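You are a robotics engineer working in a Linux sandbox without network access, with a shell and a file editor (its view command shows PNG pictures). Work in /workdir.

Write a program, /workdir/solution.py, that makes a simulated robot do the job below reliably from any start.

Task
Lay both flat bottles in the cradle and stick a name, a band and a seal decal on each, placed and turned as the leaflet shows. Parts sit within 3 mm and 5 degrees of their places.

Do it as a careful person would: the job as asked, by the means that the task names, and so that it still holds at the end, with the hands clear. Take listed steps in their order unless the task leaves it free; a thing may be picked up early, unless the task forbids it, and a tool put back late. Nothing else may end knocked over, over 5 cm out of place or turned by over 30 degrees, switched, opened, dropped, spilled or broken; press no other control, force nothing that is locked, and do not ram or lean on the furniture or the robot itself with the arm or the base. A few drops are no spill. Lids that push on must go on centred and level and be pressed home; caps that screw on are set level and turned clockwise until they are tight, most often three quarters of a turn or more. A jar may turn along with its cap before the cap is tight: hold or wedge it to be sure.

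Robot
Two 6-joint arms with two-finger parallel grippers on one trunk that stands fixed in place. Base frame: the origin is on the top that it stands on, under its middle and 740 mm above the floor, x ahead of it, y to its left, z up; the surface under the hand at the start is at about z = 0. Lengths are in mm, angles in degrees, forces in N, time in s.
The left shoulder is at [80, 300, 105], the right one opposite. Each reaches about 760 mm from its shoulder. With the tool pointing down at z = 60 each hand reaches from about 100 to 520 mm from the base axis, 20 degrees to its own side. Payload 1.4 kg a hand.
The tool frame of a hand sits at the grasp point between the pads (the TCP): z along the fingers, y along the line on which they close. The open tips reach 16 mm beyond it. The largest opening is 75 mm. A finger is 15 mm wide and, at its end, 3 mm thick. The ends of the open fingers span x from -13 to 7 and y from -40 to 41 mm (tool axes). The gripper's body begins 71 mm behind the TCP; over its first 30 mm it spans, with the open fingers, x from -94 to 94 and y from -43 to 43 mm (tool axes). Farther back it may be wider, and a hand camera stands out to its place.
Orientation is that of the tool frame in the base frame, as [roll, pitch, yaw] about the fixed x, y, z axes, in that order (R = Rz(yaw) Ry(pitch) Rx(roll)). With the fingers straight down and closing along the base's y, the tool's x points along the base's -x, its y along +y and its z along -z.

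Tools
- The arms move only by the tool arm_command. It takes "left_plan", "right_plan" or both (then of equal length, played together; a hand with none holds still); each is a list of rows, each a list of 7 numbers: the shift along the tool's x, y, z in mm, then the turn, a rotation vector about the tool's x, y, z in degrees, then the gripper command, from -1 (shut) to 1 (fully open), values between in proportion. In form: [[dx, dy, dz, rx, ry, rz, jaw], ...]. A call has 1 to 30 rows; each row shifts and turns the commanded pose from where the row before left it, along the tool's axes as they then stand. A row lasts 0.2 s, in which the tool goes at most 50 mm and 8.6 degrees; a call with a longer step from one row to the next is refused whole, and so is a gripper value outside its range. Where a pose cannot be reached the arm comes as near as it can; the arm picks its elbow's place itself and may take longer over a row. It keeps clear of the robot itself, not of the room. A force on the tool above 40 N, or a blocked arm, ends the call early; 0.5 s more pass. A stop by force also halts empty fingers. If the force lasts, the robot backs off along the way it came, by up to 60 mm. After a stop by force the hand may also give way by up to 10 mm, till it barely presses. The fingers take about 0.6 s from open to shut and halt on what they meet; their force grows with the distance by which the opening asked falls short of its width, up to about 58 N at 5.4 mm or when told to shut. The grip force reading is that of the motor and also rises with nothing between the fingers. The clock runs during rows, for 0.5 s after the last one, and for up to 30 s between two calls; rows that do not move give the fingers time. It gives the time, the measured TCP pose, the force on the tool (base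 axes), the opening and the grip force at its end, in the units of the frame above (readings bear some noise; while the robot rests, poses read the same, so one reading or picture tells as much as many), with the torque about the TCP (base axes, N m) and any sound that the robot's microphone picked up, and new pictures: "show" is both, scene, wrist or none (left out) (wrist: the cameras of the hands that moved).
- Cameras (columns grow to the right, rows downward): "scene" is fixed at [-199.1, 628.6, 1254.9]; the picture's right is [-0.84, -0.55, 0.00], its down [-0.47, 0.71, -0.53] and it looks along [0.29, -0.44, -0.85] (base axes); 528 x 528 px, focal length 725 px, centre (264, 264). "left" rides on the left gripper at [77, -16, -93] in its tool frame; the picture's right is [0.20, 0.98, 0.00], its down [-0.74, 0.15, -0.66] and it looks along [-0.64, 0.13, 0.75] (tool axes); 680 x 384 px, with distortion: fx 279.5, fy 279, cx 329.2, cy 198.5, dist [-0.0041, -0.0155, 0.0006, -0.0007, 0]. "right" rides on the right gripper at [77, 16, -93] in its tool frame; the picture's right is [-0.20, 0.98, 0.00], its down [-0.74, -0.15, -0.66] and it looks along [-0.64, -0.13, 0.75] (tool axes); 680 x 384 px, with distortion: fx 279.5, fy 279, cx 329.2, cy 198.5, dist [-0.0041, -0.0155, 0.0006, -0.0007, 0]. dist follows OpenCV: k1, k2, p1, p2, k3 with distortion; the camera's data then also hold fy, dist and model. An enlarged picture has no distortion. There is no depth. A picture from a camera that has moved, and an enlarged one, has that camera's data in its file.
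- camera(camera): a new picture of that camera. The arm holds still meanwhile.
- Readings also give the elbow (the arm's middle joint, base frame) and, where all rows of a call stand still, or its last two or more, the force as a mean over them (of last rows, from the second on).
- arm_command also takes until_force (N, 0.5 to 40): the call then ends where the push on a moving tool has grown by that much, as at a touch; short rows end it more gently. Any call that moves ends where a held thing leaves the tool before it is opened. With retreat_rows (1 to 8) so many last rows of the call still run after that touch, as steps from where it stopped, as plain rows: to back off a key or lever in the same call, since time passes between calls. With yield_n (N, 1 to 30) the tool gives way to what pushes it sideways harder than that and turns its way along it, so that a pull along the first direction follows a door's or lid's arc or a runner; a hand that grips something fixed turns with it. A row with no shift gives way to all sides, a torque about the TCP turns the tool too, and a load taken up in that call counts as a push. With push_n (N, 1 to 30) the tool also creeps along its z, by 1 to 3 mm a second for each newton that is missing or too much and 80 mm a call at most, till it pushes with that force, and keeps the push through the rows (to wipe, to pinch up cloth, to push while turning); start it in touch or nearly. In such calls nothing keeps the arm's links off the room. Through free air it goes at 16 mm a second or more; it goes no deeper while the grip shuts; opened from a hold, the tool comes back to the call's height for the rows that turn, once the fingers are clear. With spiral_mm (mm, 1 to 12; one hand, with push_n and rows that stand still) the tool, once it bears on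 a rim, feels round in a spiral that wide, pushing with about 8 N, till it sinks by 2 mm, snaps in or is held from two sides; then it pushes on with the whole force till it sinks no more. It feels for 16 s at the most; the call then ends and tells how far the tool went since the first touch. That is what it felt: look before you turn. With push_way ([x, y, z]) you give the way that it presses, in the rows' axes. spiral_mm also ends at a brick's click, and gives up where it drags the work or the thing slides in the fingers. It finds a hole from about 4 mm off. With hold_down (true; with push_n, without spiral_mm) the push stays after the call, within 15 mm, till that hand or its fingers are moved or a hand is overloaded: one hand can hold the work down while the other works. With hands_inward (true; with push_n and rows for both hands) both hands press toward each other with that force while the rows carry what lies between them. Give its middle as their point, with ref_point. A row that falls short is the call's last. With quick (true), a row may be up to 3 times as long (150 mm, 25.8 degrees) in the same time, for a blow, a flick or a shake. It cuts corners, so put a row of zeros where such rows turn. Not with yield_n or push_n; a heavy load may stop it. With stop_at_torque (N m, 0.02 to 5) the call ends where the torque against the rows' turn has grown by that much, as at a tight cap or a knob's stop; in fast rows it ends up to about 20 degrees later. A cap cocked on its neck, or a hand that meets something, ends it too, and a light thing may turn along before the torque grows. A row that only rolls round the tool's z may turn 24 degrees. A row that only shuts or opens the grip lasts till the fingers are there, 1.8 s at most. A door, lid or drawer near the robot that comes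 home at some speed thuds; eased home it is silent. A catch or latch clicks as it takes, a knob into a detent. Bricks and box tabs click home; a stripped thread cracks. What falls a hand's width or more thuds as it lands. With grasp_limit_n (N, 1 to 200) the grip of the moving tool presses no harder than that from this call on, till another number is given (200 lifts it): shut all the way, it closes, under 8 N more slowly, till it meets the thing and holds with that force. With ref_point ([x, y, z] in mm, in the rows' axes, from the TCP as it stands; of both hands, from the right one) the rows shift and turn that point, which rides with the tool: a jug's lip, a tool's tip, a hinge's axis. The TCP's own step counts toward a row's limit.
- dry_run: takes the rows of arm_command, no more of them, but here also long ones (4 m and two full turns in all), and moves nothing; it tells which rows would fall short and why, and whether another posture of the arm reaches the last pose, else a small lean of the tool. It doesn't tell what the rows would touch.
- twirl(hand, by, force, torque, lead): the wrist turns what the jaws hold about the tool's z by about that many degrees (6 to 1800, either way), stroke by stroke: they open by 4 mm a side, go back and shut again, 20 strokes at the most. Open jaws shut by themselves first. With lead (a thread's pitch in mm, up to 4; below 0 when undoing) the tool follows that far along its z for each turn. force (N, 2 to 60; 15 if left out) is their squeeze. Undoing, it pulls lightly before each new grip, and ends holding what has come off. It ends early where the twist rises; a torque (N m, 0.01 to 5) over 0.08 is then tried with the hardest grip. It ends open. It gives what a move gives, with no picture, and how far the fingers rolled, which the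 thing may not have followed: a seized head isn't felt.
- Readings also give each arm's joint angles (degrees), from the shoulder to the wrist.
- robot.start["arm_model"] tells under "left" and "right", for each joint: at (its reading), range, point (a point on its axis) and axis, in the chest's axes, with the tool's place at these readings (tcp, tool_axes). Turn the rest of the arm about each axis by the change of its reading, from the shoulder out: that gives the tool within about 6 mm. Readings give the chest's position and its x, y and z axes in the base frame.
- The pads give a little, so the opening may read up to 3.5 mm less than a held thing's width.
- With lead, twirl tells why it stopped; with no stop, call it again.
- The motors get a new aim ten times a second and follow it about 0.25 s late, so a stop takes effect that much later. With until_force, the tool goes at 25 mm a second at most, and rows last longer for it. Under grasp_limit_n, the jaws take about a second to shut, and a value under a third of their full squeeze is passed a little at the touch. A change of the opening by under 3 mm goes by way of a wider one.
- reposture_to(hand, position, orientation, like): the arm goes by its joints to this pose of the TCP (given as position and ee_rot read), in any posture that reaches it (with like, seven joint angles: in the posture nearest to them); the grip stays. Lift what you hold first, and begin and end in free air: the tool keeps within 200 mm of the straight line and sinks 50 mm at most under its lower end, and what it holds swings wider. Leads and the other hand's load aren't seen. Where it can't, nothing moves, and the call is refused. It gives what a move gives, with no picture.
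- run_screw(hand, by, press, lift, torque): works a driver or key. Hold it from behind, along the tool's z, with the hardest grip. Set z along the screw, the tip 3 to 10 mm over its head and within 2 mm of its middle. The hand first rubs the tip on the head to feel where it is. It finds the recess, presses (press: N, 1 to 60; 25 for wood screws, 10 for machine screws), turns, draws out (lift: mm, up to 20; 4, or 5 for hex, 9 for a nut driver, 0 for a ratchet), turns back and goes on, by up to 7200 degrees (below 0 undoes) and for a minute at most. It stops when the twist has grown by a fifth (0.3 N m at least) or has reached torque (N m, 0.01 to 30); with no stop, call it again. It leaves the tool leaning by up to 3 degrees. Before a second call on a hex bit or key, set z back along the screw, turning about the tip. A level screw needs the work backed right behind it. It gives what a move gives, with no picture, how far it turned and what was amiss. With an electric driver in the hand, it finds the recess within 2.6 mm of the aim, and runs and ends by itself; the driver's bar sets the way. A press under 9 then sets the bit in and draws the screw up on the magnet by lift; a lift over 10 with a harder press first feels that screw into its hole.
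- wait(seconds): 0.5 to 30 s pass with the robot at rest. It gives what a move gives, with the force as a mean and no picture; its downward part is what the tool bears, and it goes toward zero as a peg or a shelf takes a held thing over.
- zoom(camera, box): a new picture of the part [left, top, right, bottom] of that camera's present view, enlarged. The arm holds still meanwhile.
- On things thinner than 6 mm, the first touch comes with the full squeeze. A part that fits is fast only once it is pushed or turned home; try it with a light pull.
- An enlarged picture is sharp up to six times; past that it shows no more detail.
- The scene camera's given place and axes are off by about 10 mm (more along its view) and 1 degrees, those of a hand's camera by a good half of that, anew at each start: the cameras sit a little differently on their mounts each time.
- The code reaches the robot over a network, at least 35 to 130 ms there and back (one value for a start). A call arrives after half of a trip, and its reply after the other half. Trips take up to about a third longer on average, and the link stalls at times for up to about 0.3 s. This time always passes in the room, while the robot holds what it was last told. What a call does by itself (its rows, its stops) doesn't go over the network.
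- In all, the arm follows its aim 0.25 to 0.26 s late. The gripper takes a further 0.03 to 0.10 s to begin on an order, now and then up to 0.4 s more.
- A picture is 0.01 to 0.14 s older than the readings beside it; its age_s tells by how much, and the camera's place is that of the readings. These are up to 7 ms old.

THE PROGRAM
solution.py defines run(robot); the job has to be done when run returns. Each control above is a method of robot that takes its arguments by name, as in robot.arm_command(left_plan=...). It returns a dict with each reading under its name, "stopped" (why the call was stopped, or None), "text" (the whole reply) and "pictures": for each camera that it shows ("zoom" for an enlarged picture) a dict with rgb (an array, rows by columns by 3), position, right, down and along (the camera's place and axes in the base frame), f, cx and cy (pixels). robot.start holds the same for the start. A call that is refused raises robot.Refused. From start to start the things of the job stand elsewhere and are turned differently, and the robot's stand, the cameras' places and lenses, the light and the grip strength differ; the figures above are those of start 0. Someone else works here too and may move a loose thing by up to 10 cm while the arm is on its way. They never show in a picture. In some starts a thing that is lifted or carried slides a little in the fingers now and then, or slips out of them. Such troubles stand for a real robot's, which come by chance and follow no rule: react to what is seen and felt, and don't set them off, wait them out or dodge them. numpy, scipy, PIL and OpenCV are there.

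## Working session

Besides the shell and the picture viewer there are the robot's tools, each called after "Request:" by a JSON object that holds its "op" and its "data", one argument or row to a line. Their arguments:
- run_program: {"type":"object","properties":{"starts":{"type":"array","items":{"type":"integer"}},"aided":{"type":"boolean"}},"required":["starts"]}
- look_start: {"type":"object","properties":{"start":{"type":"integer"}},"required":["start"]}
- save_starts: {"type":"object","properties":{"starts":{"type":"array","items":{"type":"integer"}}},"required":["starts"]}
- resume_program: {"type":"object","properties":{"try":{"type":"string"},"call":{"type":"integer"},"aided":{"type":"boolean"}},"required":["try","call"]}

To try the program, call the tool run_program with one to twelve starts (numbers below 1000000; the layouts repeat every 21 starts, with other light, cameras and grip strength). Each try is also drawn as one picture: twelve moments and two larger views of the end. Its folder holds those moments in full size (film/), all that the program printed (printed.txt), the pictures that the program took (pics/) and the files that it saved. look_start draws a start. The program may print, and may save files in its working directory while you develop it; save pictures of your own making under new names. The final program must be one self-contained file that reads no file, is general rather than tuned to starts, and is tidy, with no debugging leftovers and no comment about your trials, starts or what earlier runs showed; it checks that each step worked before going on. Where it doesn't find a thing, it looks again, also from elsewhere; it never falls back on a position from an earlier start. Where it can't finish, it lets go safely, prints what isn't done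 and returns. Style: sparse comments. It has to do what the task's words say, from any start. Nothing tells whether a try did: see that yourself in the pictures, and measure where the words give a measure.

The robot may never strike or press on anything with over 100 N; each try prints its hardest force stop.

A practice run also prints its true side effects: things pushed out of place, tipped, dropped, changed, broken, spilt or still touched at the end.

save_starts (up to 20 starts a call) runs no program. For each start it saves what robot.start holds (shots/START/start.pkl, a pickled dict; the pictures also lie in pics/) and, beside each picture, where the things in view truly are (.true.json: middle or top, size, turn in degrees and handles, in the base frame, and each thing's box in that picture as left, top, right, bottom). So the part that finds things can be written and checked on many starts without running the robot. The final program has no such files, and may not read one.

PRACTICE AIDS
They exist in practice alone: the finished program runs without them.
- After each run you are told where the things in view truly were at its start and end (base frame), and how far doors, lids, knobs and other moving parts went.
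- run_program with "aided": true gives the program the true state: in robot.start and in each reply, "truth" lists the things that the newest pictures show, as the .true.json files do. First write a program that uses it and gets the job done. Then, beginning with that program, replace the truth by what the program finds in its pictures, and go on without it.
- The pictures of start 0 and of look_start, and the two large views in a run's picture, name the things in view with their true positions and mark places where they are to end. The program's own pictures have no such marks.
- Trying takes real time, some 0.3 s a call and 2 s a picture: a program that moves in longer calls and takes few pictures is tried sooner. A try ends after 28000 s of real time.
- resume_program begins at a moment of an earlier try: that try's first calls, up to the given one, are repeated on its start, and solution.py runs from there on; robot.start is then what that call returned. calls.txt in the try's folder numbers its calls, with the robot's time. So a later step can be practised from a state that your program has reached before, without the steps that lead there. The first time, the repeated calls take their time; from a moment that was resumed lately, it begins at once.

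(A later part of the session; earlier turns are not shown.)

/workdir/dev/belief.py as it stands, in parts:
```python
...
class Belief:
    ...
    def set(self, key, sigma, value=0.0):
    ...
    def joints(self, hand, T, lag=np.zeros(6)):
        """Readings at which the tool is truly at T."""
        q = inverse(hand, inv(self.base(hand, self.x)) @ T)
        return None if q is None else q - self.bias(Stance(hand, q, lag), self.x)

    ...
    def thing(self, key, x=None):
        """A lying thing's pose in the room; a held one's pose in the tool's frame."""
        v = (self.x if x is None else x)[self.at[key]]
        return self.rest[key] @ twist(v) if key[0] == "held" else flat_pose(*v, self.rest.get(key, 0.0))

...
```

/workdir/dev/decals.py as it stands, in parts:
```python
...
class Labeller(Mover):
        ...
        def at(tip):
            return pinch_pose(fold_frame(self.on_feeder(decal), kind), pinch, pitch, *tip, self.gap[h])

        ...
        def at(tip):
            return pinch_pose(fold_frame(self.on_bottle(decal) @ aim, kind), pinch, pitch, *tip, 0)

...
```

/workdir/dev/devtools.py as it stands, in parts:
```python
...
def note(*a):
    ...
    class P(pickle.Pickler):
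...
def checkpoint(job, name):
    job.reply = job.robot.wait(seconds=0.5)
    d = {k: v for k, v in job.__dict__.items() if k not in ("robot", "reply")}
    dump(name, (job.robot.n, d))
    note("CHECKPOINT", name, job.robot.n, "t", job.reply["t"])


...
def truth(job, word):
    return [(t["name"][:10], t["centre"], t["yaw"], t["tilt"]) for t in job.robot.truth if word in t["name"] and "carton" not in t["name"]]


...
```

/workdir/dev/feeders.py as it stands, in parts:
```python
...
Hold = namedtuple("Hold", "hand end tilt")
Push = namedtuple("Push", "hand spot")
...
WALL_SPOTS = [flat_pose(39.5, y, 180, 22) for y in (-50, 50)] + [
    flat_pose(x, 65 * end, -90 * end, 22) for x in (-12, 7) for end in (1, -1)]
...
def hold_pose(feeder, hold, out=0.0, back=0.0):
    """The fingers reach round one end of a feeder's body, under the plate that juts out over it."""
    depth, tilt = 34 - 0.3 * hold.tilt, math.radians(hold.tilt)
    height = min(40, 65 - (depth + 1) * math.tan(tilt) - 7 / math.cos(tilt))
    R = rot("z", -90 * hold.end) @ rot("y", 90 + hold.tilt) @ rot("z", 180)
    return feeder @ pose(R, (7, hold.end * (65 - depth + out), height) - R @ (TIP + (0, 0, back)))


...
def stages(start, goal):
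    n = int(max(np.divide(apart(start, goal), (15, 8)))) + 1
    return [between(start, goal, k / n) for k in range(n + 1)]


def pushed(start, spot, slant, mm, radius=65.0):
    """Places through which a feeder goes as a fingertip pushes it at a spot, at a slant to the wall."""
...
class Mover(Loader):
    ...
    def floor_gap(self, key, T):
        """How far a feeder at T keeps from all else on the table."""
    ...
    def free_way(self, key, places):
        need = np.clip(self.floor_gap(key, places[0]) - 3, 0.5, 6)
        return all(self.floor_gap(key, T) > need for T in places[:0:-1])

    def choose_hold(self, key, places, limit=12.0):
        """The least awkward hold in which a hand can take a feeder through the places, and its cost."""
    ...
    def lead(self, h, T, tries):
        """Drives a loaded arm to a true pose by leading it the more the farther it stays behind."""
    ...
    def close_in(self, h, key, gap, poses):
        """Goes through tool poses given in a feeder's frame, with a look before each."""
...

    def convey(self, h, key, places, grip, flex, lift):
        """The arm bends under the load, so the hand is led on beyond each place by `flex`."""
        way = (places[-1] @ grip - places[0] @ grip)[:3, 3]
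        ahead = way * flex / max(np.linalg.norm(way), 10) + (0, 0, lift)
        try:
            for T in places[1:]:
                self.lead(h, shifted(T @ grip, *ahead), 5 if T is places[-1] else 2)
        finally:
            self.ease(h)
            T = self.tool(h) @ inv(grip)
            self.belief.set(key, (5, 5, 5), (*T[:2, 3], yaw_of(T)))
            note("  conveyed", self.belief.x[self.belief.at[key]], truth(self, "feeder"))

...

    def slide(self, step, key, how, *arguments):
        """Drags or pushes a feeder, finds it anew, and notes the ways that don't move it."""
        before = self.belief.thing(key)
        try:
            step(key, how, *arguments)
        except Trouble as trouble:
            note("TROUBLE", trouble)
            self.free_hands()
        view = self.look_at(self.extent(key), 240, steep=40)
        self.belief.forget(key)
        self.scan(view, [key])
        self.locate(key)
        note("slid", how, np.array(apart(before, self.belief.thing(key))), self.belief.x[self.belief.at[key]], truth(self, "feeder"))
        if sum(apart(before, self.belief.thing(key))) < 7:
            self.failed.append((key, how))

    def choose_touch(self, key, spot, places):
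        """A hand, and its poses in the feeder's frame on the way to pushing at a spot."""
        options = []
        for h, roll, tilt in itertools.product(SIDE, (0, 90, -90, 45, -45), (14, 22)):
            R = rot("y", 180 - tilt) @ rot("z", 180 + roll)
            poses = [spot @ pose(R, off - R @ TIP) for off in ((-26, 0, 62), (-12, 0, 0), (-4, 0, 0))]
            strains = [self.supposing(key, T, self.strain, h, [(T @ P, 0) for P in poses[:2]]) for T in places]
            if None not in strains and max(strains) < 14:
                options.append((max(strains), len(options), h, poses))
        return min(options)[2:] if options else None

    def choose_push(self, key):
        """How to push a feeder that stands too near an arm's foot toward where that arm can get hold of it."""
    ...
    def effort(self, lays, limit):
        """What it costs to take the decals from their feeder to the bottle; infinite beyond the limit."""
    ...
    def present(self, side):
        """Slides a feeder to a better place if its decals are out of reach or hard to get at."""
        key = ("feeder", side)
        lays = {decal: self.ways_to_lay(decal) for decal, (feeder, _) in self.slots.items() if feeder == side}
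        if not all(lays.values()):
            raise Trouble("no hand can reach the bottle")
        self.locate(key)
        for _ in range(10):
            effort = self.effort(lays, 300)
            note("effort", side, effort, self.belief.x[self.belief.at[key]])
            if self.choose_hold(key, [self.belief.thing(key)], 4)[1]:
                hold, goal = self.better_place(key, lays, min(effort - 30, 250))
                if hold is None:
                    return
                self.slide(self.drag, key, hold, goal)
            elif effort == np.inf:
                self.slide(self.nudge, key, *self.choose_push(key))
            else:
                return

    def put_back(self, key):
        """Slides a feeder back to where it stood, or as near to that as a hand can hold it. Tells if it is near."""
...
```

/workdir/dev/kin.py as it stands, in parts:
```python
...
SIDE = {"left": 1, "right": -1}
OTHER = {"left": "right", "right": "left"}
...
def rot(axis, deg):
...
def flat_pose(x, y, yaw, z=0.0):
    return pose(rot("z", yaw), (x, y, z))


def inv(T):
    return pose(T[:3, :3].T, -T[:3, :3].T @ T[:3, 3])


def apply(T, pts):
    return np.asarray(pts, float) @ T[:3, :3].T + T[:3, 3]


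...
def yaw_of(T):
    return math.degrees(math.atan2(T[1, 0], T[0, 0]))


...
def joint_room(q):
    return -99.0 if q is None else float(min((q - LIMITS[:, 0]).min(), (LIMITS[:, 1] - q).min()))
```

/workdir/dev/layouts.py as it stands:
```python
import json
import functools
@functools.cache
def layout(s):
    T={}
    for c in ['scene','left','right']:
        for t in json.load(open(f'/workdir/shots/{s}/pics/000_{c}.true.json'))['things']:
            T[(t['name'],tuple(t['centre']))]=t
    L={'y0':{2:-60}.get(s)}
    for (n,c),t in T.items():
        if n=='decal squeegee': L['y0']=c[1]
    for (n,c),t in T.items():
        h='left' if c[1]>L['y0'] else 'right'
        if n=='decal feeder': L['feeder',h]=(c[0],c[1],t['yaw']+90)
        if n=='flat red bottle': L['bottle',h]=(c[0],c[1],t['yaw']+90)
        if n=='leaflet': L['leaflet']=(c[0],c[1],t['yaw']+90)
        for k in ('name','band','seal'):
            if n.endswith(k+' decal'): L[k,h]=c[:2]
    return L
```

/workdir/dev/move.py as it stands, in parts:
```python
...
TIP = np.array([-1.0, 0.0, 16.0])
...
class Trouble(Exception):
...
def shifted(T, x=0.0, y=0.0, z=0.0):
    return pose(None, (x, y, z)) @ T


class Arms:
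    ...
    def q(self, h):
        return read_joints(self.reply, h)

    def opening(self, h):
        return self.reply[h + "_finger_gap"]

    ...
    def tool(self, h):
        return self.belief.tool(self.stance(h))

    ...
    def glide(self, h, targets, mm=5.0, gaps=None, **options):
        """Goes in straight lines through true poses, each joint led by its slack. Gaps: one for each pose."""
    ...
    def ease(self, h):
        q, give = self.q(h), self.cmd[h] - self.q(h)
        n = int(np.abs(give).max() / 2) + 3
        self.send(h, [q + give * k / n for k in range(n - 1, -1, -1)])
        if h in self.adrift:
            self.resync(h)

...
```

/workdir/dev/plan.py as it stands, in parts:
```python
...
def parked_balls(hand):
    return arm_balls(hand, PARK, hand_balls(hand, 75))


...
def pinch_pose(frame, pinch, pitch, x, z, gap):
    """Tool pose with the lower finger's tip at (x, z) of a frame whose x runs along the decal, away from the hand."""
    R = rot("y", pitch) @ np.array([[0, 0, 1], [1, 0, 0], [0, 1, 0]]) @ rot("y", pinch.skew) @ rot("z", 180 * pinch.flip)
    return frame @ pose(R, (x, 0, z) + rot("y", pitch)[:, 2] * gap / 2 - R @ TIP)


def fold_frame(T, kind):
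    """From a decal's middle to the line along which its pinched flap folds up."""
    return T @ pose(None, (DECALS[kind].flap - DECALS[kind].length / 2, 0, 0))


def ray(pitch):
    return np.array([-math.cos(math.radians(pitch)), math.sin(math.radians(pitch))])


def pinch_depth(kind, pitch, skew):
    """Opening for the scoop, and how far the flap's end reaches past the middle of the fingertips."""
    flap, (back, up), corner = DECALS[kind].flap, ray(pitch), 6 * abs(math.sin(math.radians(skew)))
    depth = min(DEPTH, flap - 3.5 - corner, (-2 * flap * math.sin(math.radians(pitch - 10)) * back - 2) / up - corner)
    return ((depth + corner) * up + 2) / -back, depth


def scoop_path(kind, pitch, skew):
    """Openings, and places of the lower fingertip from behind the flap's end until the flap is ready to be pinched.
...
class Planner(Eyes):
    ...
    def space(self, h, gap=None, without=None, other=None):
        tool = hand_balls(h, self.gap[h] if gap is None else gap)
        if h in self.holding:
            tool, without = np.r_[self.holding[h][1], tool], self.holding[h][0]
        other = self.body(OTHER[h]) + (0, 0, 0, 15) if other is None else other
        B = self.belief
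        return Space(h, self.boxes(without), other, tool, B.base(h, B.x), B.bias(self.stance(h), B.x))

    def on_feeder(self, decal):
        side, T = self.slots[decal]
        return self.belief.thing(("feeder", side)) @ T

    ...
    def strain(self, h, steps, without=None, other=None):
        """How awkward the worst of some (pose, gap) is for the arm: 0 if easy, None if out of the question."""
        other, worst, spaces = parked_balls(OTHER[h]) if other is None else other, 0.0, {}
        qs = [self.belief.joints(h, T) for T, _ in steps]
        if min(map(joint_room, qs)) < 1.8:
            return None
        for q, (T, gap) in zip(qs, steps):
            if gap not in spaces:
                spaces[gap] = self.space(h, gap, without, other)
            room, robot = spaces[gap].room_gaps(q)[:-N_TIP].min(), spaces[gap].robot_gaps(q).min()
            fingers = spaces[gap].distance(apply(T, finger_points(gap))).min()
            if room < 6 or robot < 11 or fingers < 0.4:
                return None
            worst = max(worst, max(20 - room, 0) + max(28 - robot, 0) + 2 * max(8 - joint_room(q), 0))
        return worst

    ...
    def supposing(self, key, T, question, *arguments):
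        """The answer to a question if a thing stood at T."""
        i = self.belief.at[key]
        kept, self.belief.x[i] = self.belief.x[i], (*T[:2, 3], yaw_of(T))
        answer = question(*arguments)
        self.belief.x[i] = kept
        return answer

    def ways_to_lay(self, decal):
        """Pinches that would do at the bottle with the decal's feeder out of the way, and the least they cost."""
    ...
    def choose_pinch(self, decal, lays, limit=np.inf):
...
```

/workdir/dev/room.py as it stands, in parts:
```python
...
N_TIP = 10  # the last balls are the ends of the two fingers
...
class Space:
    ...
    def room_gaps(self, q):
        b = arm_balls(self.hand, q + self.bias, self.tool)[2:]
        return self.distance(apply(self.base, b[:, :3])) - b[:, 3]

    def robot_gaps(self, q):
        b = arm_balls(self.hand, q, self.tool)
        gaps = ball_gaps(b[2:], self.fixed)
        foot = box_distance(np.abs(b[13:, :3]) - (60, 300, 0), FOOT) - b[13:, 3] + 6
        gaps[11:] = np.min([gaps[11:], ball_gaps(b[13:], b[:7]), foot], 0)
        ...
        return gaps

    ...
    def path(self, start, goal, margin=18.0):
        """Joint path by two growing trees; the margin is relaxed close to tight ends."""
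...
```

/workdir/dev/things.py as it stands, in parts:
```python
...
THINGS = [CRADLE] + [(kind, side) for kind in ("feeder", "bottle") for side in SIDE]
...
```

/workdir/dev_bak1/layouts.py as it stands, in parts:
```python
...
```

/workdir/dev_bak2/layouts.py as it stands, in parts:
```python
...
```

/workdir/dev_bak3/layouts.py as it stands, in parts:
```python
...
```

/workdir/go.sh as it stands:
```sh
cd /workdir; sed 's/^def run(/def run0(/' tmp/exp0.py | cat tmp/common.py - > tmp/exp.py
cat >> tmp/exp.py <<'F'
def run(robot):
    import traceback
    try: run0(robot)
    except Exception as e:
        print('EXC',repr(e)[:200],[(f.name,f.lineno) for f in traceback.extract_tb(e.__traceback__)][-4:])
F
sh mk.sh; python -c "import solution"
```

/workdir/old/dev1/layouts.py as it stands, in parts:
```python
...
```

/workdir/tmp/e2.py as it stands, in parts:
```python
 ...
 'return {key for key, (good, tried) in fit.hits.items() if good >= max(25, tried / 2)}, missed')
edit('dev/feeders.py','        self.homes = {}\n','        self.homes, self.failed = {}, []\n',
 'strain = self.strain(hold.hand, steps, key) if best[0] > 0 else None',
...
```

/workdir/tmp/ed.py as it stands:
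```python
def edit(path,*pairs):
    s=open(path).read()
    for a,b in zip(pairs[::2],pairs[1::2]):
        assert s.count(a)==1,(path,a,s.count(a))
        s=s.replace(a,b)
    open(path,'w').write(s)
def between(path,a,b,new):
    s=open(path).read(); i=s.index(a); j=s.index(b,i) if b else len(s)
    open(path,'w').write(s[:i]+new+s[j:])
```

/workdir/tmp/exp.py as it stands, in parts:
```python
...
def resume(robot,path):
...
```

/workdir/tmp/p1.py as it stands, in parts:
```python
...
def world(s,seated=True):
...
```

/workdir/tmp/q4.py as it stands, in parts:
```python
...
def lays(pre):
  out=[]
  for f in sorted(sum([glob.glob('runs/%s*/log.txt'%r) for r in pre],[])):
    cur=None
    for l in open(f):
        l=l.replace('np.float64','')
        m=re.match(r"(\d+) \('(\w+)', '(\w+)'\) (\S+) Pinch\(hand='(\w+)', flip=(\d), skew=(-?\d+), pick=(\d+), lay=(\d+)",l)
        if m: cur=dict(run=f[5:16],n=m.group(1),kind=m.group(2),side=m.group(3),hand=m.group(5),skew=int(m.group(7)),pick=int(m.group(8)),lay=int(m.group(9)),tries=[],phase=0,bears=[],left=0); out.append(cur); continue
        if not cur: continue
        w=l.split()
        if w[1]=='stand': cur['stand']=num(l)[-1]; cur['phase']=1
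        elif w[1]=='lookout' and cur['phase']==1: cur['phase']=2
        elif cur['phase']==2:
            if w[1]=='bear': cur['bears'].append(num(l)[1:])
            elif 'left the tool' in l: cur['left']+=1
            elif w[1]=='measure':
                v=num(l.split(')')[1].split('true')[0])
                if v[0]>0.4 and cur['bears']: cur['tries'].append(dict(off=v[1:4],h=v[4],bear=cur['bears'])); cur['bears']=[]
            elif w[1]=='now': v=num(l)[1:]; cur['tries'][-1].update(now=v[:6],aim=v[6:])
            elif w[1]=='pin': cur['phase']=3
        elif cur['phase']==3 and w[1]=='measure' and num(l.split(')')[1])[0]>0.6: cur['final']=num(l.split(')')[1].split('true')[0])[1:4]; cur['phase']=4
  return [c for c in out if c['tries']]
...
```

Request:
{"op": "resume_program", "data": {
  "try": "101_start72",
  "call": 138,
  "aided": true
}}

```text
start 72: the program ran to its end; ended at 235 s after 21 calls; force stops 1, the hardest at 44 N; side effects: dc feed is still touched; picture: runs/102_start72/film.png
truly, at the start (base frame, mm): flat red bottle middle [248.0, 301.0, 17.0], turned -88.0 degrees; band decal middle [121.0, 226.0, 75.0], turned -2.0 degrees; name decal middle [125.0, 185.0, 75.0], turned -92.0 degrees; blue seal decal middle [118.0, 140.0, 75.0], turned -2.0 degrees; flat red bottle middle [318.0, -441.0, 17.0], turned -92.0 degrees; band decal middle [278.0, -254.0, 75.0], turned -17.0 degrees; name decal middle [272.0, -295.0, 75.0], turned -107.0 degrees; green seal decal middle [253.0, -336.0, 75.0], turned -17.0 degrees; decal feeder middle [302.0, -307.0, 38.0], turned -107.0 degrees; name decal carton middle [560.0, -390.0, 35.0], turned -87.0 degrees; decal feeder middle [158.0, 181.0, 38.0], turned -92.0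 degrees; leaflet middle [530.0, -30.0, 133.0], turned -88.0 degrees; seal decal carton middle [550.0, -565.0, 35.0], turned -95.0 degrees
truly, at the end (base frame, mm): flat red bottle middle [169.0, 8.0, 43.0], turned -90.0 degrees; band decal middle [121.0, 226.0, 75.0], turned -2.0 degrees; name decal middle [125.0, 185.0, 75.0], turned -92.0 degrees; blue seal decal middle [118.0, 140.0, 75.0], turned -2.0 degrees; flat red bottle middle [169.0, -128.0, 43.0], turned -90.0 degrees; name decal middle [272.0, -295.0, 75.0], turned -107.0 degrees; green seal decal middle [253.0, -336.0, 75.0], turned -17.0 degrees; decal feeder middle [158.0, 181.0, 38.0], turned -92.0 degrees; decal squeegee middle [315.0, -60.0, 30.0], turned -90.0 degrees; decal feeder middle [302.0, -307.0, 38.0], turned -107.0 degrees; seal decal carton middle [550.0, -565.0, 35.0], turned -95.0 degrees; leaflet middle [530.0, -30.0, 133.0], turned -88.0 degrees; name decal carton middle [560.0, -390.0, 35.0], turned -87.0 degrees
1 [ 1.  -2.5  1.5  1.2 -0.8 -0.6] [3.5, 7.5, 28.3] [([158.0, 181.0, 38.0], -92.0, 0), ([302.0, -307.0, 38.0], -107.0, 0)]
2 [ 1.1 -3.6  1.7  3.  -0.7 -0.6] [4.8, 11.7, 32.0] [([158.0, 181.0, 38.0], -92.0, 0), ([302.0, -307.0, 38.0], -107.0, 0)]
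EXC Trouble("the feeder doesn't slide") [('run', 2483), ('run0', 2477), ('lead', 1732)]
```

```bash
cd /workdir && cp -r dev dev_bak4 && python - <<'E'
import sys; sys.path.insert(0,'tmp')
from ed import *
f='dev/feeders.py'
edit(f,"""        for h, roll, tilt in itertools.product(SIDE, (0, 90, -90, 45, -45), (14, 22)):
            R = rot("y", 180 - tilt) @ rot("z", 180 + roll)
""","""        for h, lean, roll, tilt in itertools.product(SIDE, (0, 20, -20), (0, 90, -90, 45, -45), (14, 22)):
            R = rot("x", lean) @ rot("y", 180 - tilt) @ rot("z", 180 + roll)
""","options.append((max(strains), len(options), h, poses))","options.append((max(strains) + 0.2 * abs(lean), len(options), h, poses))")
E
cat > tmp/q7.py <<'E'
import sys; sys.path.insert(0,'tmp')
import p1; from p1 import *
G['note']=lambda *a:None
for s,side in ((3,'left'),(9,'left'),(8,'right'),(11,'right'),(15,'left'),(7,'left')):
    key=('feeder',side); E=world(s); T=E.belief.thing(key); out=''; t=time.time()
    for spot in WALL_SPOTS:
        o=E.choose_touch(key,spot,[T]); out+=f' {spot[:2,3].astype(int)}:'+(f'{o[0][0]}{o[1][0][:3,2].round(1)}' if o else '-')
    print(s,E.belief.x[E.belief.at[key]].round(),out,round(time.time()-t,1))
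    for k in range(5):
        if E.choose_hold(key,[E.belief.thing(key)],4)[1]: print('   holdable'); break
        t=time.time()
        try: push,places,poses=E.choose_push(key)
        except Trouble as e: print(e); break
        E.belief.x[E.belief.at[key]]=(*places[-1][:2,3],yaw_of(places[-1])); print('   ',push,E.belief.x[E.belief.at[key]].round(),round(E.floor_gap(key,places[-1])),round(time.time()-t,1))
E
python tmp/q7.py
```

```text
3 [175. 163.   9.]  [ 39 -50]:l[-0.4 -0.3 -0.9] [39 50]:l[-0.4 -0.3 -0.9] [-12  65]:- [-12 -65]:r[ 0.   0.4 -0.9] [ 7 65]:l[-0.3 -0.4 -0.9] [  7 -65]:r[ 0.   0.4 -0.9] 0.3
    Push(hand='left', spot=0) [159. 161.  -2.] 25 1.3
    Push(hand='left', spot=4) [169. 131. -14.] 7 1.7
   holdable
9 [159. 181.  -2.]  [ 39 -50]:l[-0.4 -0.3 -0.9] [39 50]:l[-0.2  0.  -1. ] [-12  65]:l[-0.3 -0.4 -0.9] [-12 -65]:r[ 0.   0.4 -0.9] [ 7 65]:l[-0.3 -0.4 -0.9] [  7 -65]:r[ 0.   0.4 -0.9] 0.3
    Push(hand='left', spot=4) [169. 151. -14.] 21 1.3
   holdable
8 [ 157. -208.    1.]  [ 39 -50]:r[-0.2  0.  -1. ] [39 50]:l[-0.4 -0.3 -0.9] [-12  65]:l[ 0.  -0.4 -0.9] [-12 -65]:- [ 7 65]:l[ 0.  -0.4 -0.9] [  7 -65]:r[-0.3  0.2 -0.9] 0.3
    Push(hand='right', spot=5) [ 163. -193.    7.] 17 0.7
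    Push(hand='right', spot=5) [ 171. -162.   19.] 15 1.4
   holdable
11 [ 195. -183.   -9.]  [ 39 -50]:r[-0.2  0.  -1. ] [39 50]:r[-0.4  0.3 -0.9] [-12  65]:l[ 0.  -0.4 -0.9] [-12 -65]:r[-0.3  0.4 -0.9] [ 7 65]:l[ 0.  -0.4 -0.9] [  7 -65]:r[ 0.   0.4 -0.9] 0.3
    Push(hand='right', spot=1) [ 166. -170.   17.] 20 1.8
   holdable
15 [178. 184.  30.]  [ 39 -50]:l[-0.4  0.  -0.9] [39 50]:l[-0.4  0.  -0.9] [-12  65]:- [-12 -65]:r[ 0.   0.4 -0.9] [ 7 65]:- [  7 -65]:r[ 0.   0.4 -0.9] 0.2
    Push(hand='left', spot=0) [156. 162.   4.] 26 0.7
    Push(hand='left', spot=4) [169. 133.  -8.] 11 1.0
    Push(hand='left', spot=0) [156. 142. -14.] 9 0.6
    Push(hand='right', spot=3) [154. 158. -24.] 25 1.4
   holdable
7 [141. 149.  35.]  [ 39 -50]:l[-0.4  0.  -0.9] [39 50]:l[-0.4  0.  -0.9] [-12  65]:- [-12 -65]:r[ 0.   0.4 -0.9] [ 7 65]:- [  7 -65]:r[ 0.   0.4 -0.9] 0.2
    Push(hand='left', spot=1) [133. 134.  42.] 7 0.4
    Push(hand='left', spot=1) [122. 123.  53.] 4 0.5
    Push(hand='left', spot=2) [153. 116.  48.] 2 0.7
    Push(hand='left', spot=1) [126.  98.  74.] 1 0.6
    Push(hand='left', spot=5) [101. 117.  86.] 15 0.7
```

```bash
cd /workdir && grep -h "effort" runs/101_start70/log.txt runs/101_start78/log.txt runs/*_start7/log.txt runs/*_start15/log.txt runs/*_start58/log.txt runs/*_start37/log.txt| sed 's/np.float64//g' | cut -c1-100 | head -30
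python - <<'E'
import sys; sys.path.insert(0,'tmp')
from ed import *
f='dev/feeders.py'
between(f,"    def choose_push(self, key):","    def effort(",'''    def choose_push(self, key):
        """How to push a feeder that stands too near an arm's foot toward where that arm can get hold of it."""
        start, hold, goals = self.belief.thing(key), Hold(key[1], SIDE[key[1]], 60), []
        for x, y, yaw in itertools.product(range(-45, 46, 15), range(-60, 61, 15), range(-48, 37, 12)):
            T = flat_pose(start[0, 3] + x, start[1, 3] + y, yaw * hold.end)
            if self.floor_gap(key, T) > 6 and self.strain(hold.hand, [(hold_pose(T, hold, 5, 20), 75)], key) == 0:
                goals.append((*T[:2, 3], yaw_of(T)))
        spots = [n for n, spot in enumerate(WALL_SPOTS) if self.choose_touch(key, spot, [start])
                 and sum(self.failed.count((key, Push(h, n))) for h in SIDE) < 3]

        def cost(plan):
            T = plan[-1][1][-1]
            rest = np.linalg.norm((np.array(goals) - (*T[:2, 3], yaw_of(T))) * (1, 1, 1.5), axis=1).min()
            return max(rest, 8) + sum(2 + 0.5 * len(places) + max(15 - self.floor_gap(key, places[-1]), 0) / 3
                                      for _, places in plan)

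        def longer(plan):
            T = plan[-1][1][-1] if plan else start
            ways = [(n, pushed(T, WALL_SPOTS[n], slant, mm)) for n in spots for slant in (-25, 0, 25) for mm in (16, 32)]
            return [plan + [way] for way in ways if self.free_way(key, way[1])]

        plans, beam = [], [[]]
        for _ in range(3 if goals else 0):
            beam = sorted((more for plan in beam for more in longer(plan)), key=cost)[:10]
            plans += beam
        for (n, places), *_ in sorted(plans, key=cost):
            touch = self.choose_touch(key, WALL_SPOTS[n], places[-1:] + [start])
            if touch:
                note("nudge", touch[0], WALL_SPOTS[n][:2, 3], places[-1][:2, 3], yaw_of(places[-1]))
                return Push(touch[0], n), places, touch[1]
        raise Trouble("no hand can get at the feeder")

''')
E
python tmp/q7.py
```

```text
149 effort left 116.18931122298709 [135.22 148.99  34.87]
151 effort right inf [ 256.98 -286.32   37.16]
190 effort right 30.72517751519254 [ 327.5  -284.76  -35.  ]
140 effort left 70.17309470571742 [261.86 287.6  -17.48]
173 effort left 7.532670605094099 [315.04 289.82 -11.73]
175 effort right 28.183720578157164 [ 229.51 -194.83  -36.87]
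3 [175. 163.   9.]  [ 39 -50]:l[-0.4 -0.3 -0.9] [39 50]:l[-0.4 -0.3 -0.9] [-12  65]:- [-12 -65]:r[ 0.   0.4 -0.9] [ 7 65]:l[-0.3 -0.4 -0.9] [  7 -65]:r[ 0.   0.4 -0.9] 0.3
    Push(hand='right', spot=3) [167. 177.  -1.] 26 1.6
    Push(hand='left', spot=4) [173. 162.  -7.] 19 1.8
    Push(hand='left', spot=0) [157. 158. -19.] 25 1.8
   holdable
9 [159. 181.  -2.]  [ 39 -50]:l[-0.4 -0.3 -0.9] [39 50]:l[-0.2  0.  -1. ] [-12  65]:l[-0.3 -0.4 -0.9] [-12 -65]:r[ 0.   0.4 -0.9] [ 7 65]:l[-0.3 -0.4 -0.9] [  7 -65]:r[ 0.   0.4 -0.9] 0.3
    Push(hand='left', spot=4) [169. 151. -14.] 21 1.8
   holdable
8 [ 157. -208.    1.]  [ 39 -50]:r[-0.2  0.  -1. ] [39 50]:l[-0.4 -0.3 -0.9] [-12  65]:l[ 0.  -0.4 -0.9] [-12 -65]:- [ 7 65]:l[ 0.  -0.4 -0.9] [  7 -65]:r[-0.3  0.2 -0.9] 0.3
    Push(hand='right', spot=5) [ 168. -178.   13.] 23 1.4
    Push(hand='left', spot=2) [ 165. -194.   23.] 22 1.8
   holdable
11 [ 195. -183.   -9.]  [ 39 -50]:r[-0.2  0.  -1. ] [39 50]:r[-0.4  0.3 -0.9] [-12  65]:l[ 0.  -0.4 -0.9] [-12 -65]:r[-0.3  0.4 -0.9] [ 7 65]:l[ 0.  -0.4 -0.9] [  7 -65]:r[ 0.   0.4 -0.9] 0.3
    Push(hand='left', spot=2) [ 181. -212.   10.] 20 1.9
   holdable
15 [178. 184.  30.]  [ 39 -50]:l[-0.4  0.  -0.9] [39 50]:l[-0.4  0.  -0.9] [-12  65]:- [-12 -65]:r[ 0.   0.4 -0.9] [ 7 65]:- [  7 -65]:r[ 0.   0.4 -0.9] 0.2
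    Push(hand='left', spot=0) [156. 162.   4.] 26 1.2
    Push(hand='left', spot=4) [169. 133.  -8.] 11 1.4
    Push(hand='left', spot=0) [144. 152. -21.] 16 1.0
    Push(hand='right', spot=3) [143. 168. -31.] 24 1.7
   holdable
7 [141. 149.  35.]  [ 39 -50]:l[-0.4  0.  -0.9] [39 50]:l[-0.4  0.  -0.9] [-12  65]:- [-12 -65]:r[ 0.   0.4 -0.9] [ 7 65]:- [  7 -65]:r[ 0.   0.4 -0.9] 0.3
    Push(hand='left', spot=0) [132. 135.  22.] 6 0.8
no hand can get at the feedergrep: runs/*_start15/log.txt: No such file or directory
grep: runs/*_start37/log.txt: No such file or directory
```

```bash
cd /workdir && cat > tmp/q8.py <<'E'
import sys; sys.path.insert(0,'tmp')
import p1; from p1 import *
G['note']=lambda *a:None
rng=np.random.default_rng(0)
for s in map(int,sys.argv[1:]):
  side='left' if layout(s)['feeder','left'][0]<layout(s)['feeder','right'][0] else 'right'
  for trial in range(8):
    key=('feeder',side); E=world(s); B=E.belief
    D=flat_pose(165,0,0)@flat_pose(*rng.normal(0,(8,4,1.3)))@flat_pose(-165,0,0)
    for k in THINGS:
        T=D@B.thing(k); B.x[B.at[k]]=(*T[:2,3],yaw_of(T))
    lays={d:E.ways_to_lay(d) for d,(f,_) in E.slots.items() if f==side}; out=''
    for k in range(9):
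        out+=f' {B.x[B.at[key]].round().astype(int)}'
        if E.choose_hold(key,[B.thing(key)],4)[1]: out+=' HOLD'; break
        e=E.effort(lays,300)
        if e<np.inf: out+=f' e={e:.0f}'; break
        try: push,places,poses=E.choose_push(key)
        except Trouble as e: out+=' STUCK'; break
        d=inv(places[0])@places[-1]; f=rng.uniform(0.6,1.4)
        T=places[0]@flat_pose(*(d[:2,3]*f+rng.normal(0,3,2)),yaw_of(d)*f*rng.uniform(0.7,1.3)); B.x[B.at[key]]=(*T[:2,3],yaw_of(T)); out+=f' {push.hand[0]}{push.spot}'
    print(s,out,flush=True)
E
(python tmp/q8.py 7 3 8 > tmp/o1.txt &  python tmp/q8.py 15 9 11 16 > tmp/o2.txt; wait); cat tmp/o1.txt tmp/o2.txt
```

```text
7  [140 148  36] e=147
7  [140 146  35] e=146
7  [154 153  34] e=96
7  [131 146  35] e=124
7  [126 148  33] STUCK
7  [136 147  35] e=122
7  [145 153  35] e=97
7  [151 146  35] e=115
3  [185 163   8] l4 [195 145  -1] HOLD
3  [171 163  10] r3 [180 193  15] l0 [165 185   2] l4 [180 155 -14] HOLD
3  [180 171  11] l0 [146 150 -28] HOLD
3  [179 158  10] r3 [173 168   3] l4 [176 160  -3] r3 [169 190 -24] HOLD
3  [180 154   9] r3 [172 171  -4] r3 [170 196 -27] HOLD
3  [175 164  12] l0 [144 147 -18] r3 [160 183 -29] HOLD
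3  [170 170   9] l0 [132 151 -17] r3 [130 171 -31] l3 [139 183 -33] HOLD
3  [171 166   7] r3 [179 179   9] l4 [190 163   2] l0 [166 168  -8] l0 [142 166 -32] HOLD
8  [ 157 -214    1] r5 [ 161 -189   10] l2 [ 154 -209   22] r5 [ 152 -166   36] HOLD
8  [ 172 -218    3] r5 [ 180 -195    9] HOLD
8  [ 151 -209   -1] r5 [ 156 -188    6] r5 [ 157 -177   10] l2 [ 154 -197   22] l2 [ 167 -208   20] HOLD
8  [ 155 -201    1] r5 [ 161 -165   12] l2 [ 158 -174   20] HOLD
8  [ 155 -208   -1] r5 [ 164 -171   16] HOLD
8  [ 148 -205    1] r5 [ 164 -167   14] l2 [ 161 -189   26] HOLD
8  [ 164 -208    1] r5 [ 176 -168   14] HOLD
8  [ 159 -211    0] r5 [ 173 -176   13] HOLD
15  [176 184  31] e=105
15  [177 182  30] e=93
15  [191 188  29] e=108
15  [168 182  30] e=113
15  [164 183  28] e=130
15  [173 182  30] e=115
15  [182 189  30] e=97
15  [187 182  30] e=86
9  [169 181  -3] l4 [181 140 -21] HOLD
9  [155 180  -1] l4 [167 147 -16] HOLD
9  [170 187  -4] l4 [183 163 -13] HOLD
9  [148 186   1] l4 [160 168  -6] l0 [121 157 -33] r3 [129 166 -35] HOLD
9  [148 176   0] l4 [161 143 -10] l0 [141 141 -26] HOLD
9  [167 185  -3] l4 [179 160 -18] HOLD
9  [154 185  -2] l4 [164 153 -13] HOLD
9  [148 176  -1] l4 [159 153 -12] r3 [161 160 -19] HOLD
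11  [ 198 -179   -9] l2 [ 175 -218   20] HOLD
11  [ 198 -184  -10] l2 [ 180 -213   11] HOLD
11  [ 175 -182  -10] l2 [ 179 -200  -13] r5 [ 190 -191  -10] r5 [ 201 -176   -5] l2 [ 200 -191   -2] HOLD
11  [ 194 -182  -10] l2 [ 172 -216   13] HOLD
11  [ 210 -182   -8] l2 [ 211 -204   -3] HOLD
11  [ 199 -181   -9] l2 [ 191 -201    6] HOLD
11  [ 199 -186   -8] l2 [ 183 -220   20] HOLD
11  [ 196 -189   -9] l2 [ 179 -221   14] HOLD
16  [ 225 -198  -36] e=41
16  [ 244 -196  -36] e=38
16  [ 221 -188  -35] e=54
16  [ 241 -194  -35] e=41
16  [ 231 -193  -36] e=36
16  [ 208 -194  -39] e=42
16  [ 222 -198  -37] e=42
16  [ 232 -197  -37] e=38
```

```bash
cd /workdir && cat > tmp/q9.py <<'E'
import sys; sys.path.insert(0,'tmp')
import p1; from p1 import *
G['note']=lambda *a:None
side='left'; key=('feeder',side); E=world(7); B=E.belief
D=flat_pose(-15,0,0)
for k in THINGS:
    T=D@B.thing(k); B.x[B.at[k]]=(*T[:2,3],yaw_of(T))
lays={d:E.ways_to_lay(d) for d,(f,_) in E.slots.items() if f==side}
print(B.x[B.at[key]],[(d[0],E.choose_pinch(d,w)) for d,w in lays.items()])
S=B.thing(key)
for n,spot in enumerate(WALL_SPOTS):
    ok=E.choose_touch(key,spot,[S])
    for slant in (-25,0,25):
        for mm in (16,32):
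            pl=pushed(S,spot,slant,mm); t=time.time()
            if ok: print(n,slant,mm,pl[-1][:2,3].round(),round(yaw_of(pl[-1])),E.free_way(key,pl),round(E.floor_gap(key,pl[-1])),round(min(999,E.supposing(key,pl[-1],E.effort,lays,300))),round(time.time()-t,1))
E
python tmp/q9.py
```

```text
[125.82 148.57  35.  ] [('name', (np.float64(21.0827719634252), Pinch(hand='right', flip=1, skew=0, pick=60, lay=70))), ('band', (inf, None)), ('seal', (np.float64(21.939051915612833), Pinch(hand='left', flip=1, skew=-30, pick=45, lay=55)))]
0 -25 16 [110. 146.] 28 False 0 999 0.1
0 -25 32 [ 94. 146.] 21 False 0 999 0.0
0 0 16 [112. 140.] 24 False 0 999 0.1
0 0 32 [ 97. 134.] 13 False 0 999 0.0
0 25 16 [117. 135.] 22 False 0 999 0.0
0 25 32 [106. 124.] 9 False 0 999 0.0
1 -25 16 [110. 145.] 48 False 0 999 0.1
1 -25 32 [ 96. 138.] 61 False 0 999 0.1
1 0 16 [113. 139.] 46 False 0 999 0.1
1 0 32 [103. 127.] 57 False 3 999 0.1
1 25 16 [118. 134.] 42 False 0 999 0.1
1 25 32 [112. 120.] 49 False 6 999 0.1
3 -25 16 [123. 164.] 37 False 0 999 0.1
3 -25 32 [119. 180.] 39 False 0 999 0.1
3 0 16 [117. 162.] 31 False 0 999 0.1
3 0 32 [109. 176.] 27 False 0 999 0.0
3 25 16 [112. 157.] 25 False 0 999 0.1
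3 25 32 [100. 168.] 16 False 0 999 0.0
5 -25 16 [123. 164.] 41 False 0 999 0.1
5 -25 32 [118. 180.] 47 False 0 999 0.1
5 0 16 [117. 162.] 35 False 0 999 0.1
5 0 32 [107. 175.] 35 False 0 999 0.1
5 25 16 [112. 157.] 29 False 0 999 0.1
5 25 32 [ 99. 167.] 23 False 0 999 0.0
```

```bash
cd /workdir && grep -h "Pinch" runs/101_start70/log.txt | sed 's/np.float64//g' | cut -c1-150; cat > tmp/q9.py <<'E'
import sys; sys.path.insert(0,'tmp')
import p1; from p1 import *
G['note']=lambda *a:None
side='left'; key=('feeder',side)
for dx in (5,0,-5,-10,-15,-20):
    E=world(7); B=E.belief
    D=flat_pose(dx,0,0)
    for k in THINGS:
        T=D@B.thing(k); B.x[B.at[k]]=(*T[:2,3],yaw_of(T))
    d=('band','left'); w=E.ways_to_lay(d); c,p=E.choose_pinch(d,w); print(dx,round(min(c,999)),p,round(E.floor_gap(key,B.thing(key))))
    if p: P=p
    for pitch in (P.pick,):
        gap=pinch_depth('band',pitch,P.skew)[0]; way=scoop_path('band',pitch,P.skew)[1]
        for tip in (way[0]+22*ray(pitch),way[0],way[-1]):
            T=pinch_pose(fold_frame(E.on_feeder(d),'band'),P,pitch,*tip,gap); q=B.joints(P.hand,T); sp=E.space(P.hand,gap,d,parked_balls(OTHER[P.hand])); g=sp.robot_gaps(q); r=sp.room_gaps(q)[:-N_TIP]
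            print('     ',q.round(),f'j{joint_room(q):.0f} room{r.min():.0f}({r.argmin()+2}) rob{g.min():.0f}({g.argmin()+2})')
E
python tmp/q9.py
```

```text
196 ('name', 'left') 16.807585963045053 Pinch(hand='right', flip=1, skew=0, pick=55, lay=65)
297 ('name', 'right') 8.601672704844917 Pinch(hand='right', flip=1, skew=0, pick=50, lay=65)
386 ('band', 'left') 63.17309968562222 Pinch(hand='right', flip=1, skew=0, pick=55, lay=85)
467 ('band', 'right') 8.41 Pinch(hand='left', flip=1, skew=-15, pick=50, lay=50)
563 ('seal', 'left') 45.261466029387584 Pinch(hand='right', flip=0, skew=30, pick=45, lay=75)
658 ('seal', 'right') 13.512360940074437 Pinch(hand='left', flip=1, skew=-15, pick=35, lay=50)
5 58 Pinch(hand='right', flip=1, skew=0, pick=55, lay=85) 2
      [104.  32.  74.  59. 123. -25.] j29 room73(46) rob22(11)
      [103.  34.  76.  55. 122. -27.] j33 room54(46) rob26(10)
      [102.  34.  73.  56. 122. -28.] j32 room54(46) rob33(10)
0 62 Pinch(hand='right', flip=1, skew=0, pick=55, lay=85) 1
      [105.  33.  73.  60. 123. -24.] j28 room73(46) rob19(11)
      [103.  34.  75.  55. 122. -26.] j33 room54(46) rob23(10)
      [102.  34.  73.  57. 122. -27.] j31 room54(46) rob30(10)
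-5 69 Pinch(hand='right', flip=1, skew=0, pick=55, lay=85) 1
      [106.  33.  72.  60. 123. -23.] j28 room73(46) rob16(10)
      [104.  34.  75.  56. 123. -25.] j32 room54(46) rob19(10)
      [103.  35.  72.  57. 122. -26.] j31 room54(46) rob27(10)
-10 78 Pinch(hand='right', flip=1, skew=0, pick=55, lay=85) 0
      [106.  34.  71.  61. 123. -23.] j27 room73(46) rob12(10)
      [105.  35.  74.  57. 123. -24.] j31 room54(46) rob16(10)
      [104.  35.  71.  58. 122. -26.] j30 room54(46) rob23(10)
-15 999 None 0
      [107.  34.  71.  62. 123. -22.] j26 room73(46) rob8(10)
      [105.  35.  73.  57. 123. -24.] j31 room54(46) rob13(10)
      [104.  36.  71.  59. 123. -25.] j29 room54(46) rob20(10)
-20 999 None 0
      [107.  35.  70.  63. 123. -21.] j25 room73(46) rob5(10)
      [106.  36.  72.  58. 123. -23.] j30 room54(46) rob9(10)
      [105.  36.  70.  59. 123. -24.] j29 room54(46) rob17(10)
```

```bash
cd /workdir && python - <<'E'
import sys; sys.path.insert(0,'tmp')
from ed import *
f='dev/feeders.py'
between(f,"    def convey(self","    def slide(self",'''    def convey(self, h, key, grip, targets):
        """Leads the hand through (pose, tries), and takes the feeder to have come along."""
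        try:
            for T, tries in targets:
                self.lead(h, T, tries)
        finally:
            self.ease(h)
            T = self.tool(h) @ inv(grip)
            self.belief.set(key, (5, 5, 5), (*T[:2, 3], yaw_of(T)))
            note("  conveyed", self.belief.x[self.belief.at[key]], truth(self, "feeder"))

    def drag(self, key, hold, goal):
        h, poses = hold.hand, [hold_pose(np.eye(4), hold, *off) for off in ((10, 40), (10, 0), (0, 0))]
        self.close_in(h, key, 75, poses)
        try:
            self.grip(h, 0, grasp_limit_n=200)
            if not 60 < self.opening(h) < 71:
                raise Trouble("the feeder wasn't grasped")
            start = self.belief.thing(key)
            grip = inv(start) @ self.tool(h)
            way = [T @ grip for T in stages(start, goal)]
            run = (way[-1] - way[0])[:3, 3]
            flex = run * 4 / max(np.linalg.norm(run), 10) + (0, 0, 3)
            self.convey(h, key, grip, [(shifted(T, *flex), 5 if T is way[-1] else 2) for T in way[1:]])
        finally:
            self.grip(h, 75)
            self.glide(h, [self.tool(h) @ inv(poses[2]) @ T for T in poses[1::-1]], 5)

    def nudge(self, key, push, places, poses):
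        """Pushes ever harder at the wall, and follows the spot sideways only as far as the feeder has gone."""
        h, start, flex = push.hand, self.belief.thing(key), 11 + 7 * self.failed.count((key, push))
        self.close_in(h, key, 0, poses[:2])
        way = [self.belief.thing(key) @ inv(start) @ T @ poses[2] for T in places]
        inward = (self.belief.thing(key) @ WALL_SPOTS[push.spot])[:3, 0]
        depths = np.array([apply(T, TIP) @ inward for T in way])

        def targets():
            for _ in range(18):
                depth = apply(self.tool(h), TIP) @ inward
                if depth > depths[-1] + flex - 4:
                    return
                k = int(np.argmin(np.abs(depths + flex - depth - 4)))
                yield shifted(way[k], *inward * (depth + 9 - depths[k])), 1

        try:
            self.convey(h, key, poses[2], targets())
        finally:
            self.glide(h, [self.tool(h) @ inv(poses[2]) @ T for T in poses[1::-1]], 5)

''')
edit(f,'''                return Push(touch[0], n), places, touch[1]
        raise Trouble("no hand can get at the feeder")
''','''                return Push(touch[0], n), places, touch[1]
        return None
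''','''        def cost(plan):
            T = plan[-1][1][-1]
            rest = np.linalg.norm((np.array(goals) - (*T[:2, 3], yaw_of(T))) * (1, 1, 1.5), axis=1).min()
            return max(rest, 8) + sum(2 + 0.5 * len(places) + max(15 - self.floor_gap(key, places[-1]), 0) / 3
                                      for _, places in plan)
''','''        def rest(plan):
            T = plan[-1][1][-1]
            return np.linalg.norm((np.array(goals) - (*T[:2, 3], yaw_of(T))) * (1, 1, 1.5), axis=1).min()

        def cost(plan):
            tight = sum(max(15 - self.floor_gap(key, places[-1]), 0) for _, places in plan)
            return max(rest(plan), 8) + sum(2 + len(places) / 2 for _, places in plan) + tight / 3
''','''            plans += beam
''','''            plans += [plan for plan in beam if rest(plan) < reach]
''','def choose_push(self, key):','def choose_push(self, key, reach):',
'''            elif effort == np.inf:
                self.slide(self.nudge, key, *self.choose_push(key))
            else:
                return
''','''            else:
                push = effort > 170 and self.choose_push(key, effort / 12)
                if not push:
                    return
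                self.slide(self.nudge, key, *push)
''')
edit('dev/plan.py','''robot < 11 or fingers''','''robot < 5 or fingers''','''            worst = max(worst, max(20 - room, 0) + max(28 - robot, 0) + 2 * max(8 - joint_room(q), 0))
''','''            cramped = max(28 - robot, 0) + 10 * max(11 - robot, 0)
            worst = max(worst, max(20 - room, 0) + cramped + 2 * max(8 - joint_room(q), 0))
''')
edit('tmp/q8.py','''if e<np.inf: out+=f' e={e:.0f}'; break
        try: push,places,poses=E.choose_push(key)
        except Trouble as e: out+=' STUCK'; break''','''p=e>170 and E.choose_push(key,e/12)
        if not p: out+=f' e={e:.0f}'; break
        push,places,poses=p''')
E
cat > tmp/exp0.py <<'E'
def run(robot):
    J=resume(robot,'/workdir/runs/101_start72/bottles.pkl')
    J.present('left'); checkpoint(J,'left'); print(J.put_back(('feeder','left')))
E
sh go.sh; (python tmp/q8.py 7 > tmp/o1.txt &  python tmp/q8.py 15 3 > tmp/o2.txt; wait); cat tmp/o1.txt tmp/o2.txt
```

```text
7  [140 148  36] e=138
7  [140 146  35] e=138
7  [154 153  34] e=96
7  [131 146  35] e=124
7  [126 148  33] e=167
7  [136 147  35] e=122
7  [145 153  35] e=97
7  [151 146  35] e=115
15  [176 184  31] e=105
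15  [177 182  30] e=93
15  [191 188  29] e=108
15  [168 182  30] e=113
15  [164 183  28] e=130
15  [173 182  30] e=115
15  [182 189  30] e=97
15  [187 182  30] e=86
3  [185 163   8] l4 [195 145  -1] HOLD
3  [171 163  10] r3 [180 193  15] l0 [165 185   2] l4 [180 155 -14] HOLD
3  [180 171  11] l0 [146 150 -28] HOLD
3  [179 158  10] r3 [173 168   3] l4 [176 160  -3] r3 [169 190 -24] HOLD
3  [180 154   9] r3 [172 171  -4] r3 [170 196 -27] HOLD
3  [175 164  12] l0 [144 147 -18] r3 [160 183 -29] HOLD
3  [170 170   9] l0 [132 151 -17] r3 [130 171 -31] l3 [139 183 -33] HOLD
3  [171 166   7] r3 [179 179   9] l4 [190 163   2] l0 [166 168  -8] l0 [142 166 -32] HOLD
```

Request:
{"op": "resume_program", "data": {
  "try": "101_start72",
  "call": 138,
  "aided": true
}}

```text
start 72: the program ran to its end; ended at 732 s after 303 calls; force stops 0; side effects: none; picture: runs/103_start72/film.png
truly, at the start (base frame, mm): flat red bottle middle [248.0, 301.0, 17.0], turned -88.0 degrees; band decal middle [121.0, 226.0, 75.0], turned -2.0 degrees; name decal middle [125.0, 185.0, 75.0], turned -92.0 degrees; blue seal decal middle [118.0, 140.0, 75.0], turned -2.0 degrees; flat red bottle middle [318.0, -441.0, 17.0], turned -92.0 degrees; band decal middle [278.0, -254.0, 75.0], turned -17.0 degrees; name decal middle [272.0, -295.0, 75.0], turned -107.0 degrees; green seal decal middle [253.0, -336.0, 75.0], turned -17.0 degrees; decal feeder middle [302.0, -307.0, 38.0], turned -107.0 degrees; name decal carton middle [560.0, -390.0, 35.0], turned -87.0 degrees; decal feeder middle [158.0, 181.0, 38.0], turned -92.0 degrees; leaflet middle [530.0, -30.0, 133.0], turned -88.0 degrees; seal decal carton middle [550.0, -565.0, 35.0], turned -95.0 degrees
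truly, at the end (base frame, mm): flat red bottle middle [169.0, 8.0, 43.0], turned -90.0 degrees; band decal middle [149.0, 236.0, 75.0], turned -17.0 degrees; name decal middle [143.0, 195.0, 75.0], turned -107.0 degrees; blue seal decal middle [124.0, 154.0, 75.0], turned -17.0 degrees; flat red bottle middle [169.0, -128.0, 43.0], turned -90.0 degrees; name decal middle [272.0, -295.0, 75.0], turned -107.0 degrees; green seal decal middle [253.0, -336.0, 75.0], turned -17.0 degrees; decal feeder middle [173.0, 183.0, 38.0], turned -107.0 degrees; decal feeder middle [302.0, -307.0, 38.0], turned -107.0 degrees; leaflet middle [530.0, -30.0, 133.0], turned -88.0 degrees; seal decal carton middle [550.0, -565.0, 35.0], turned -95.0 degrees; name decal carton middle [560.0, -390.0, 35.0], turned -87.0 degrees
True
```

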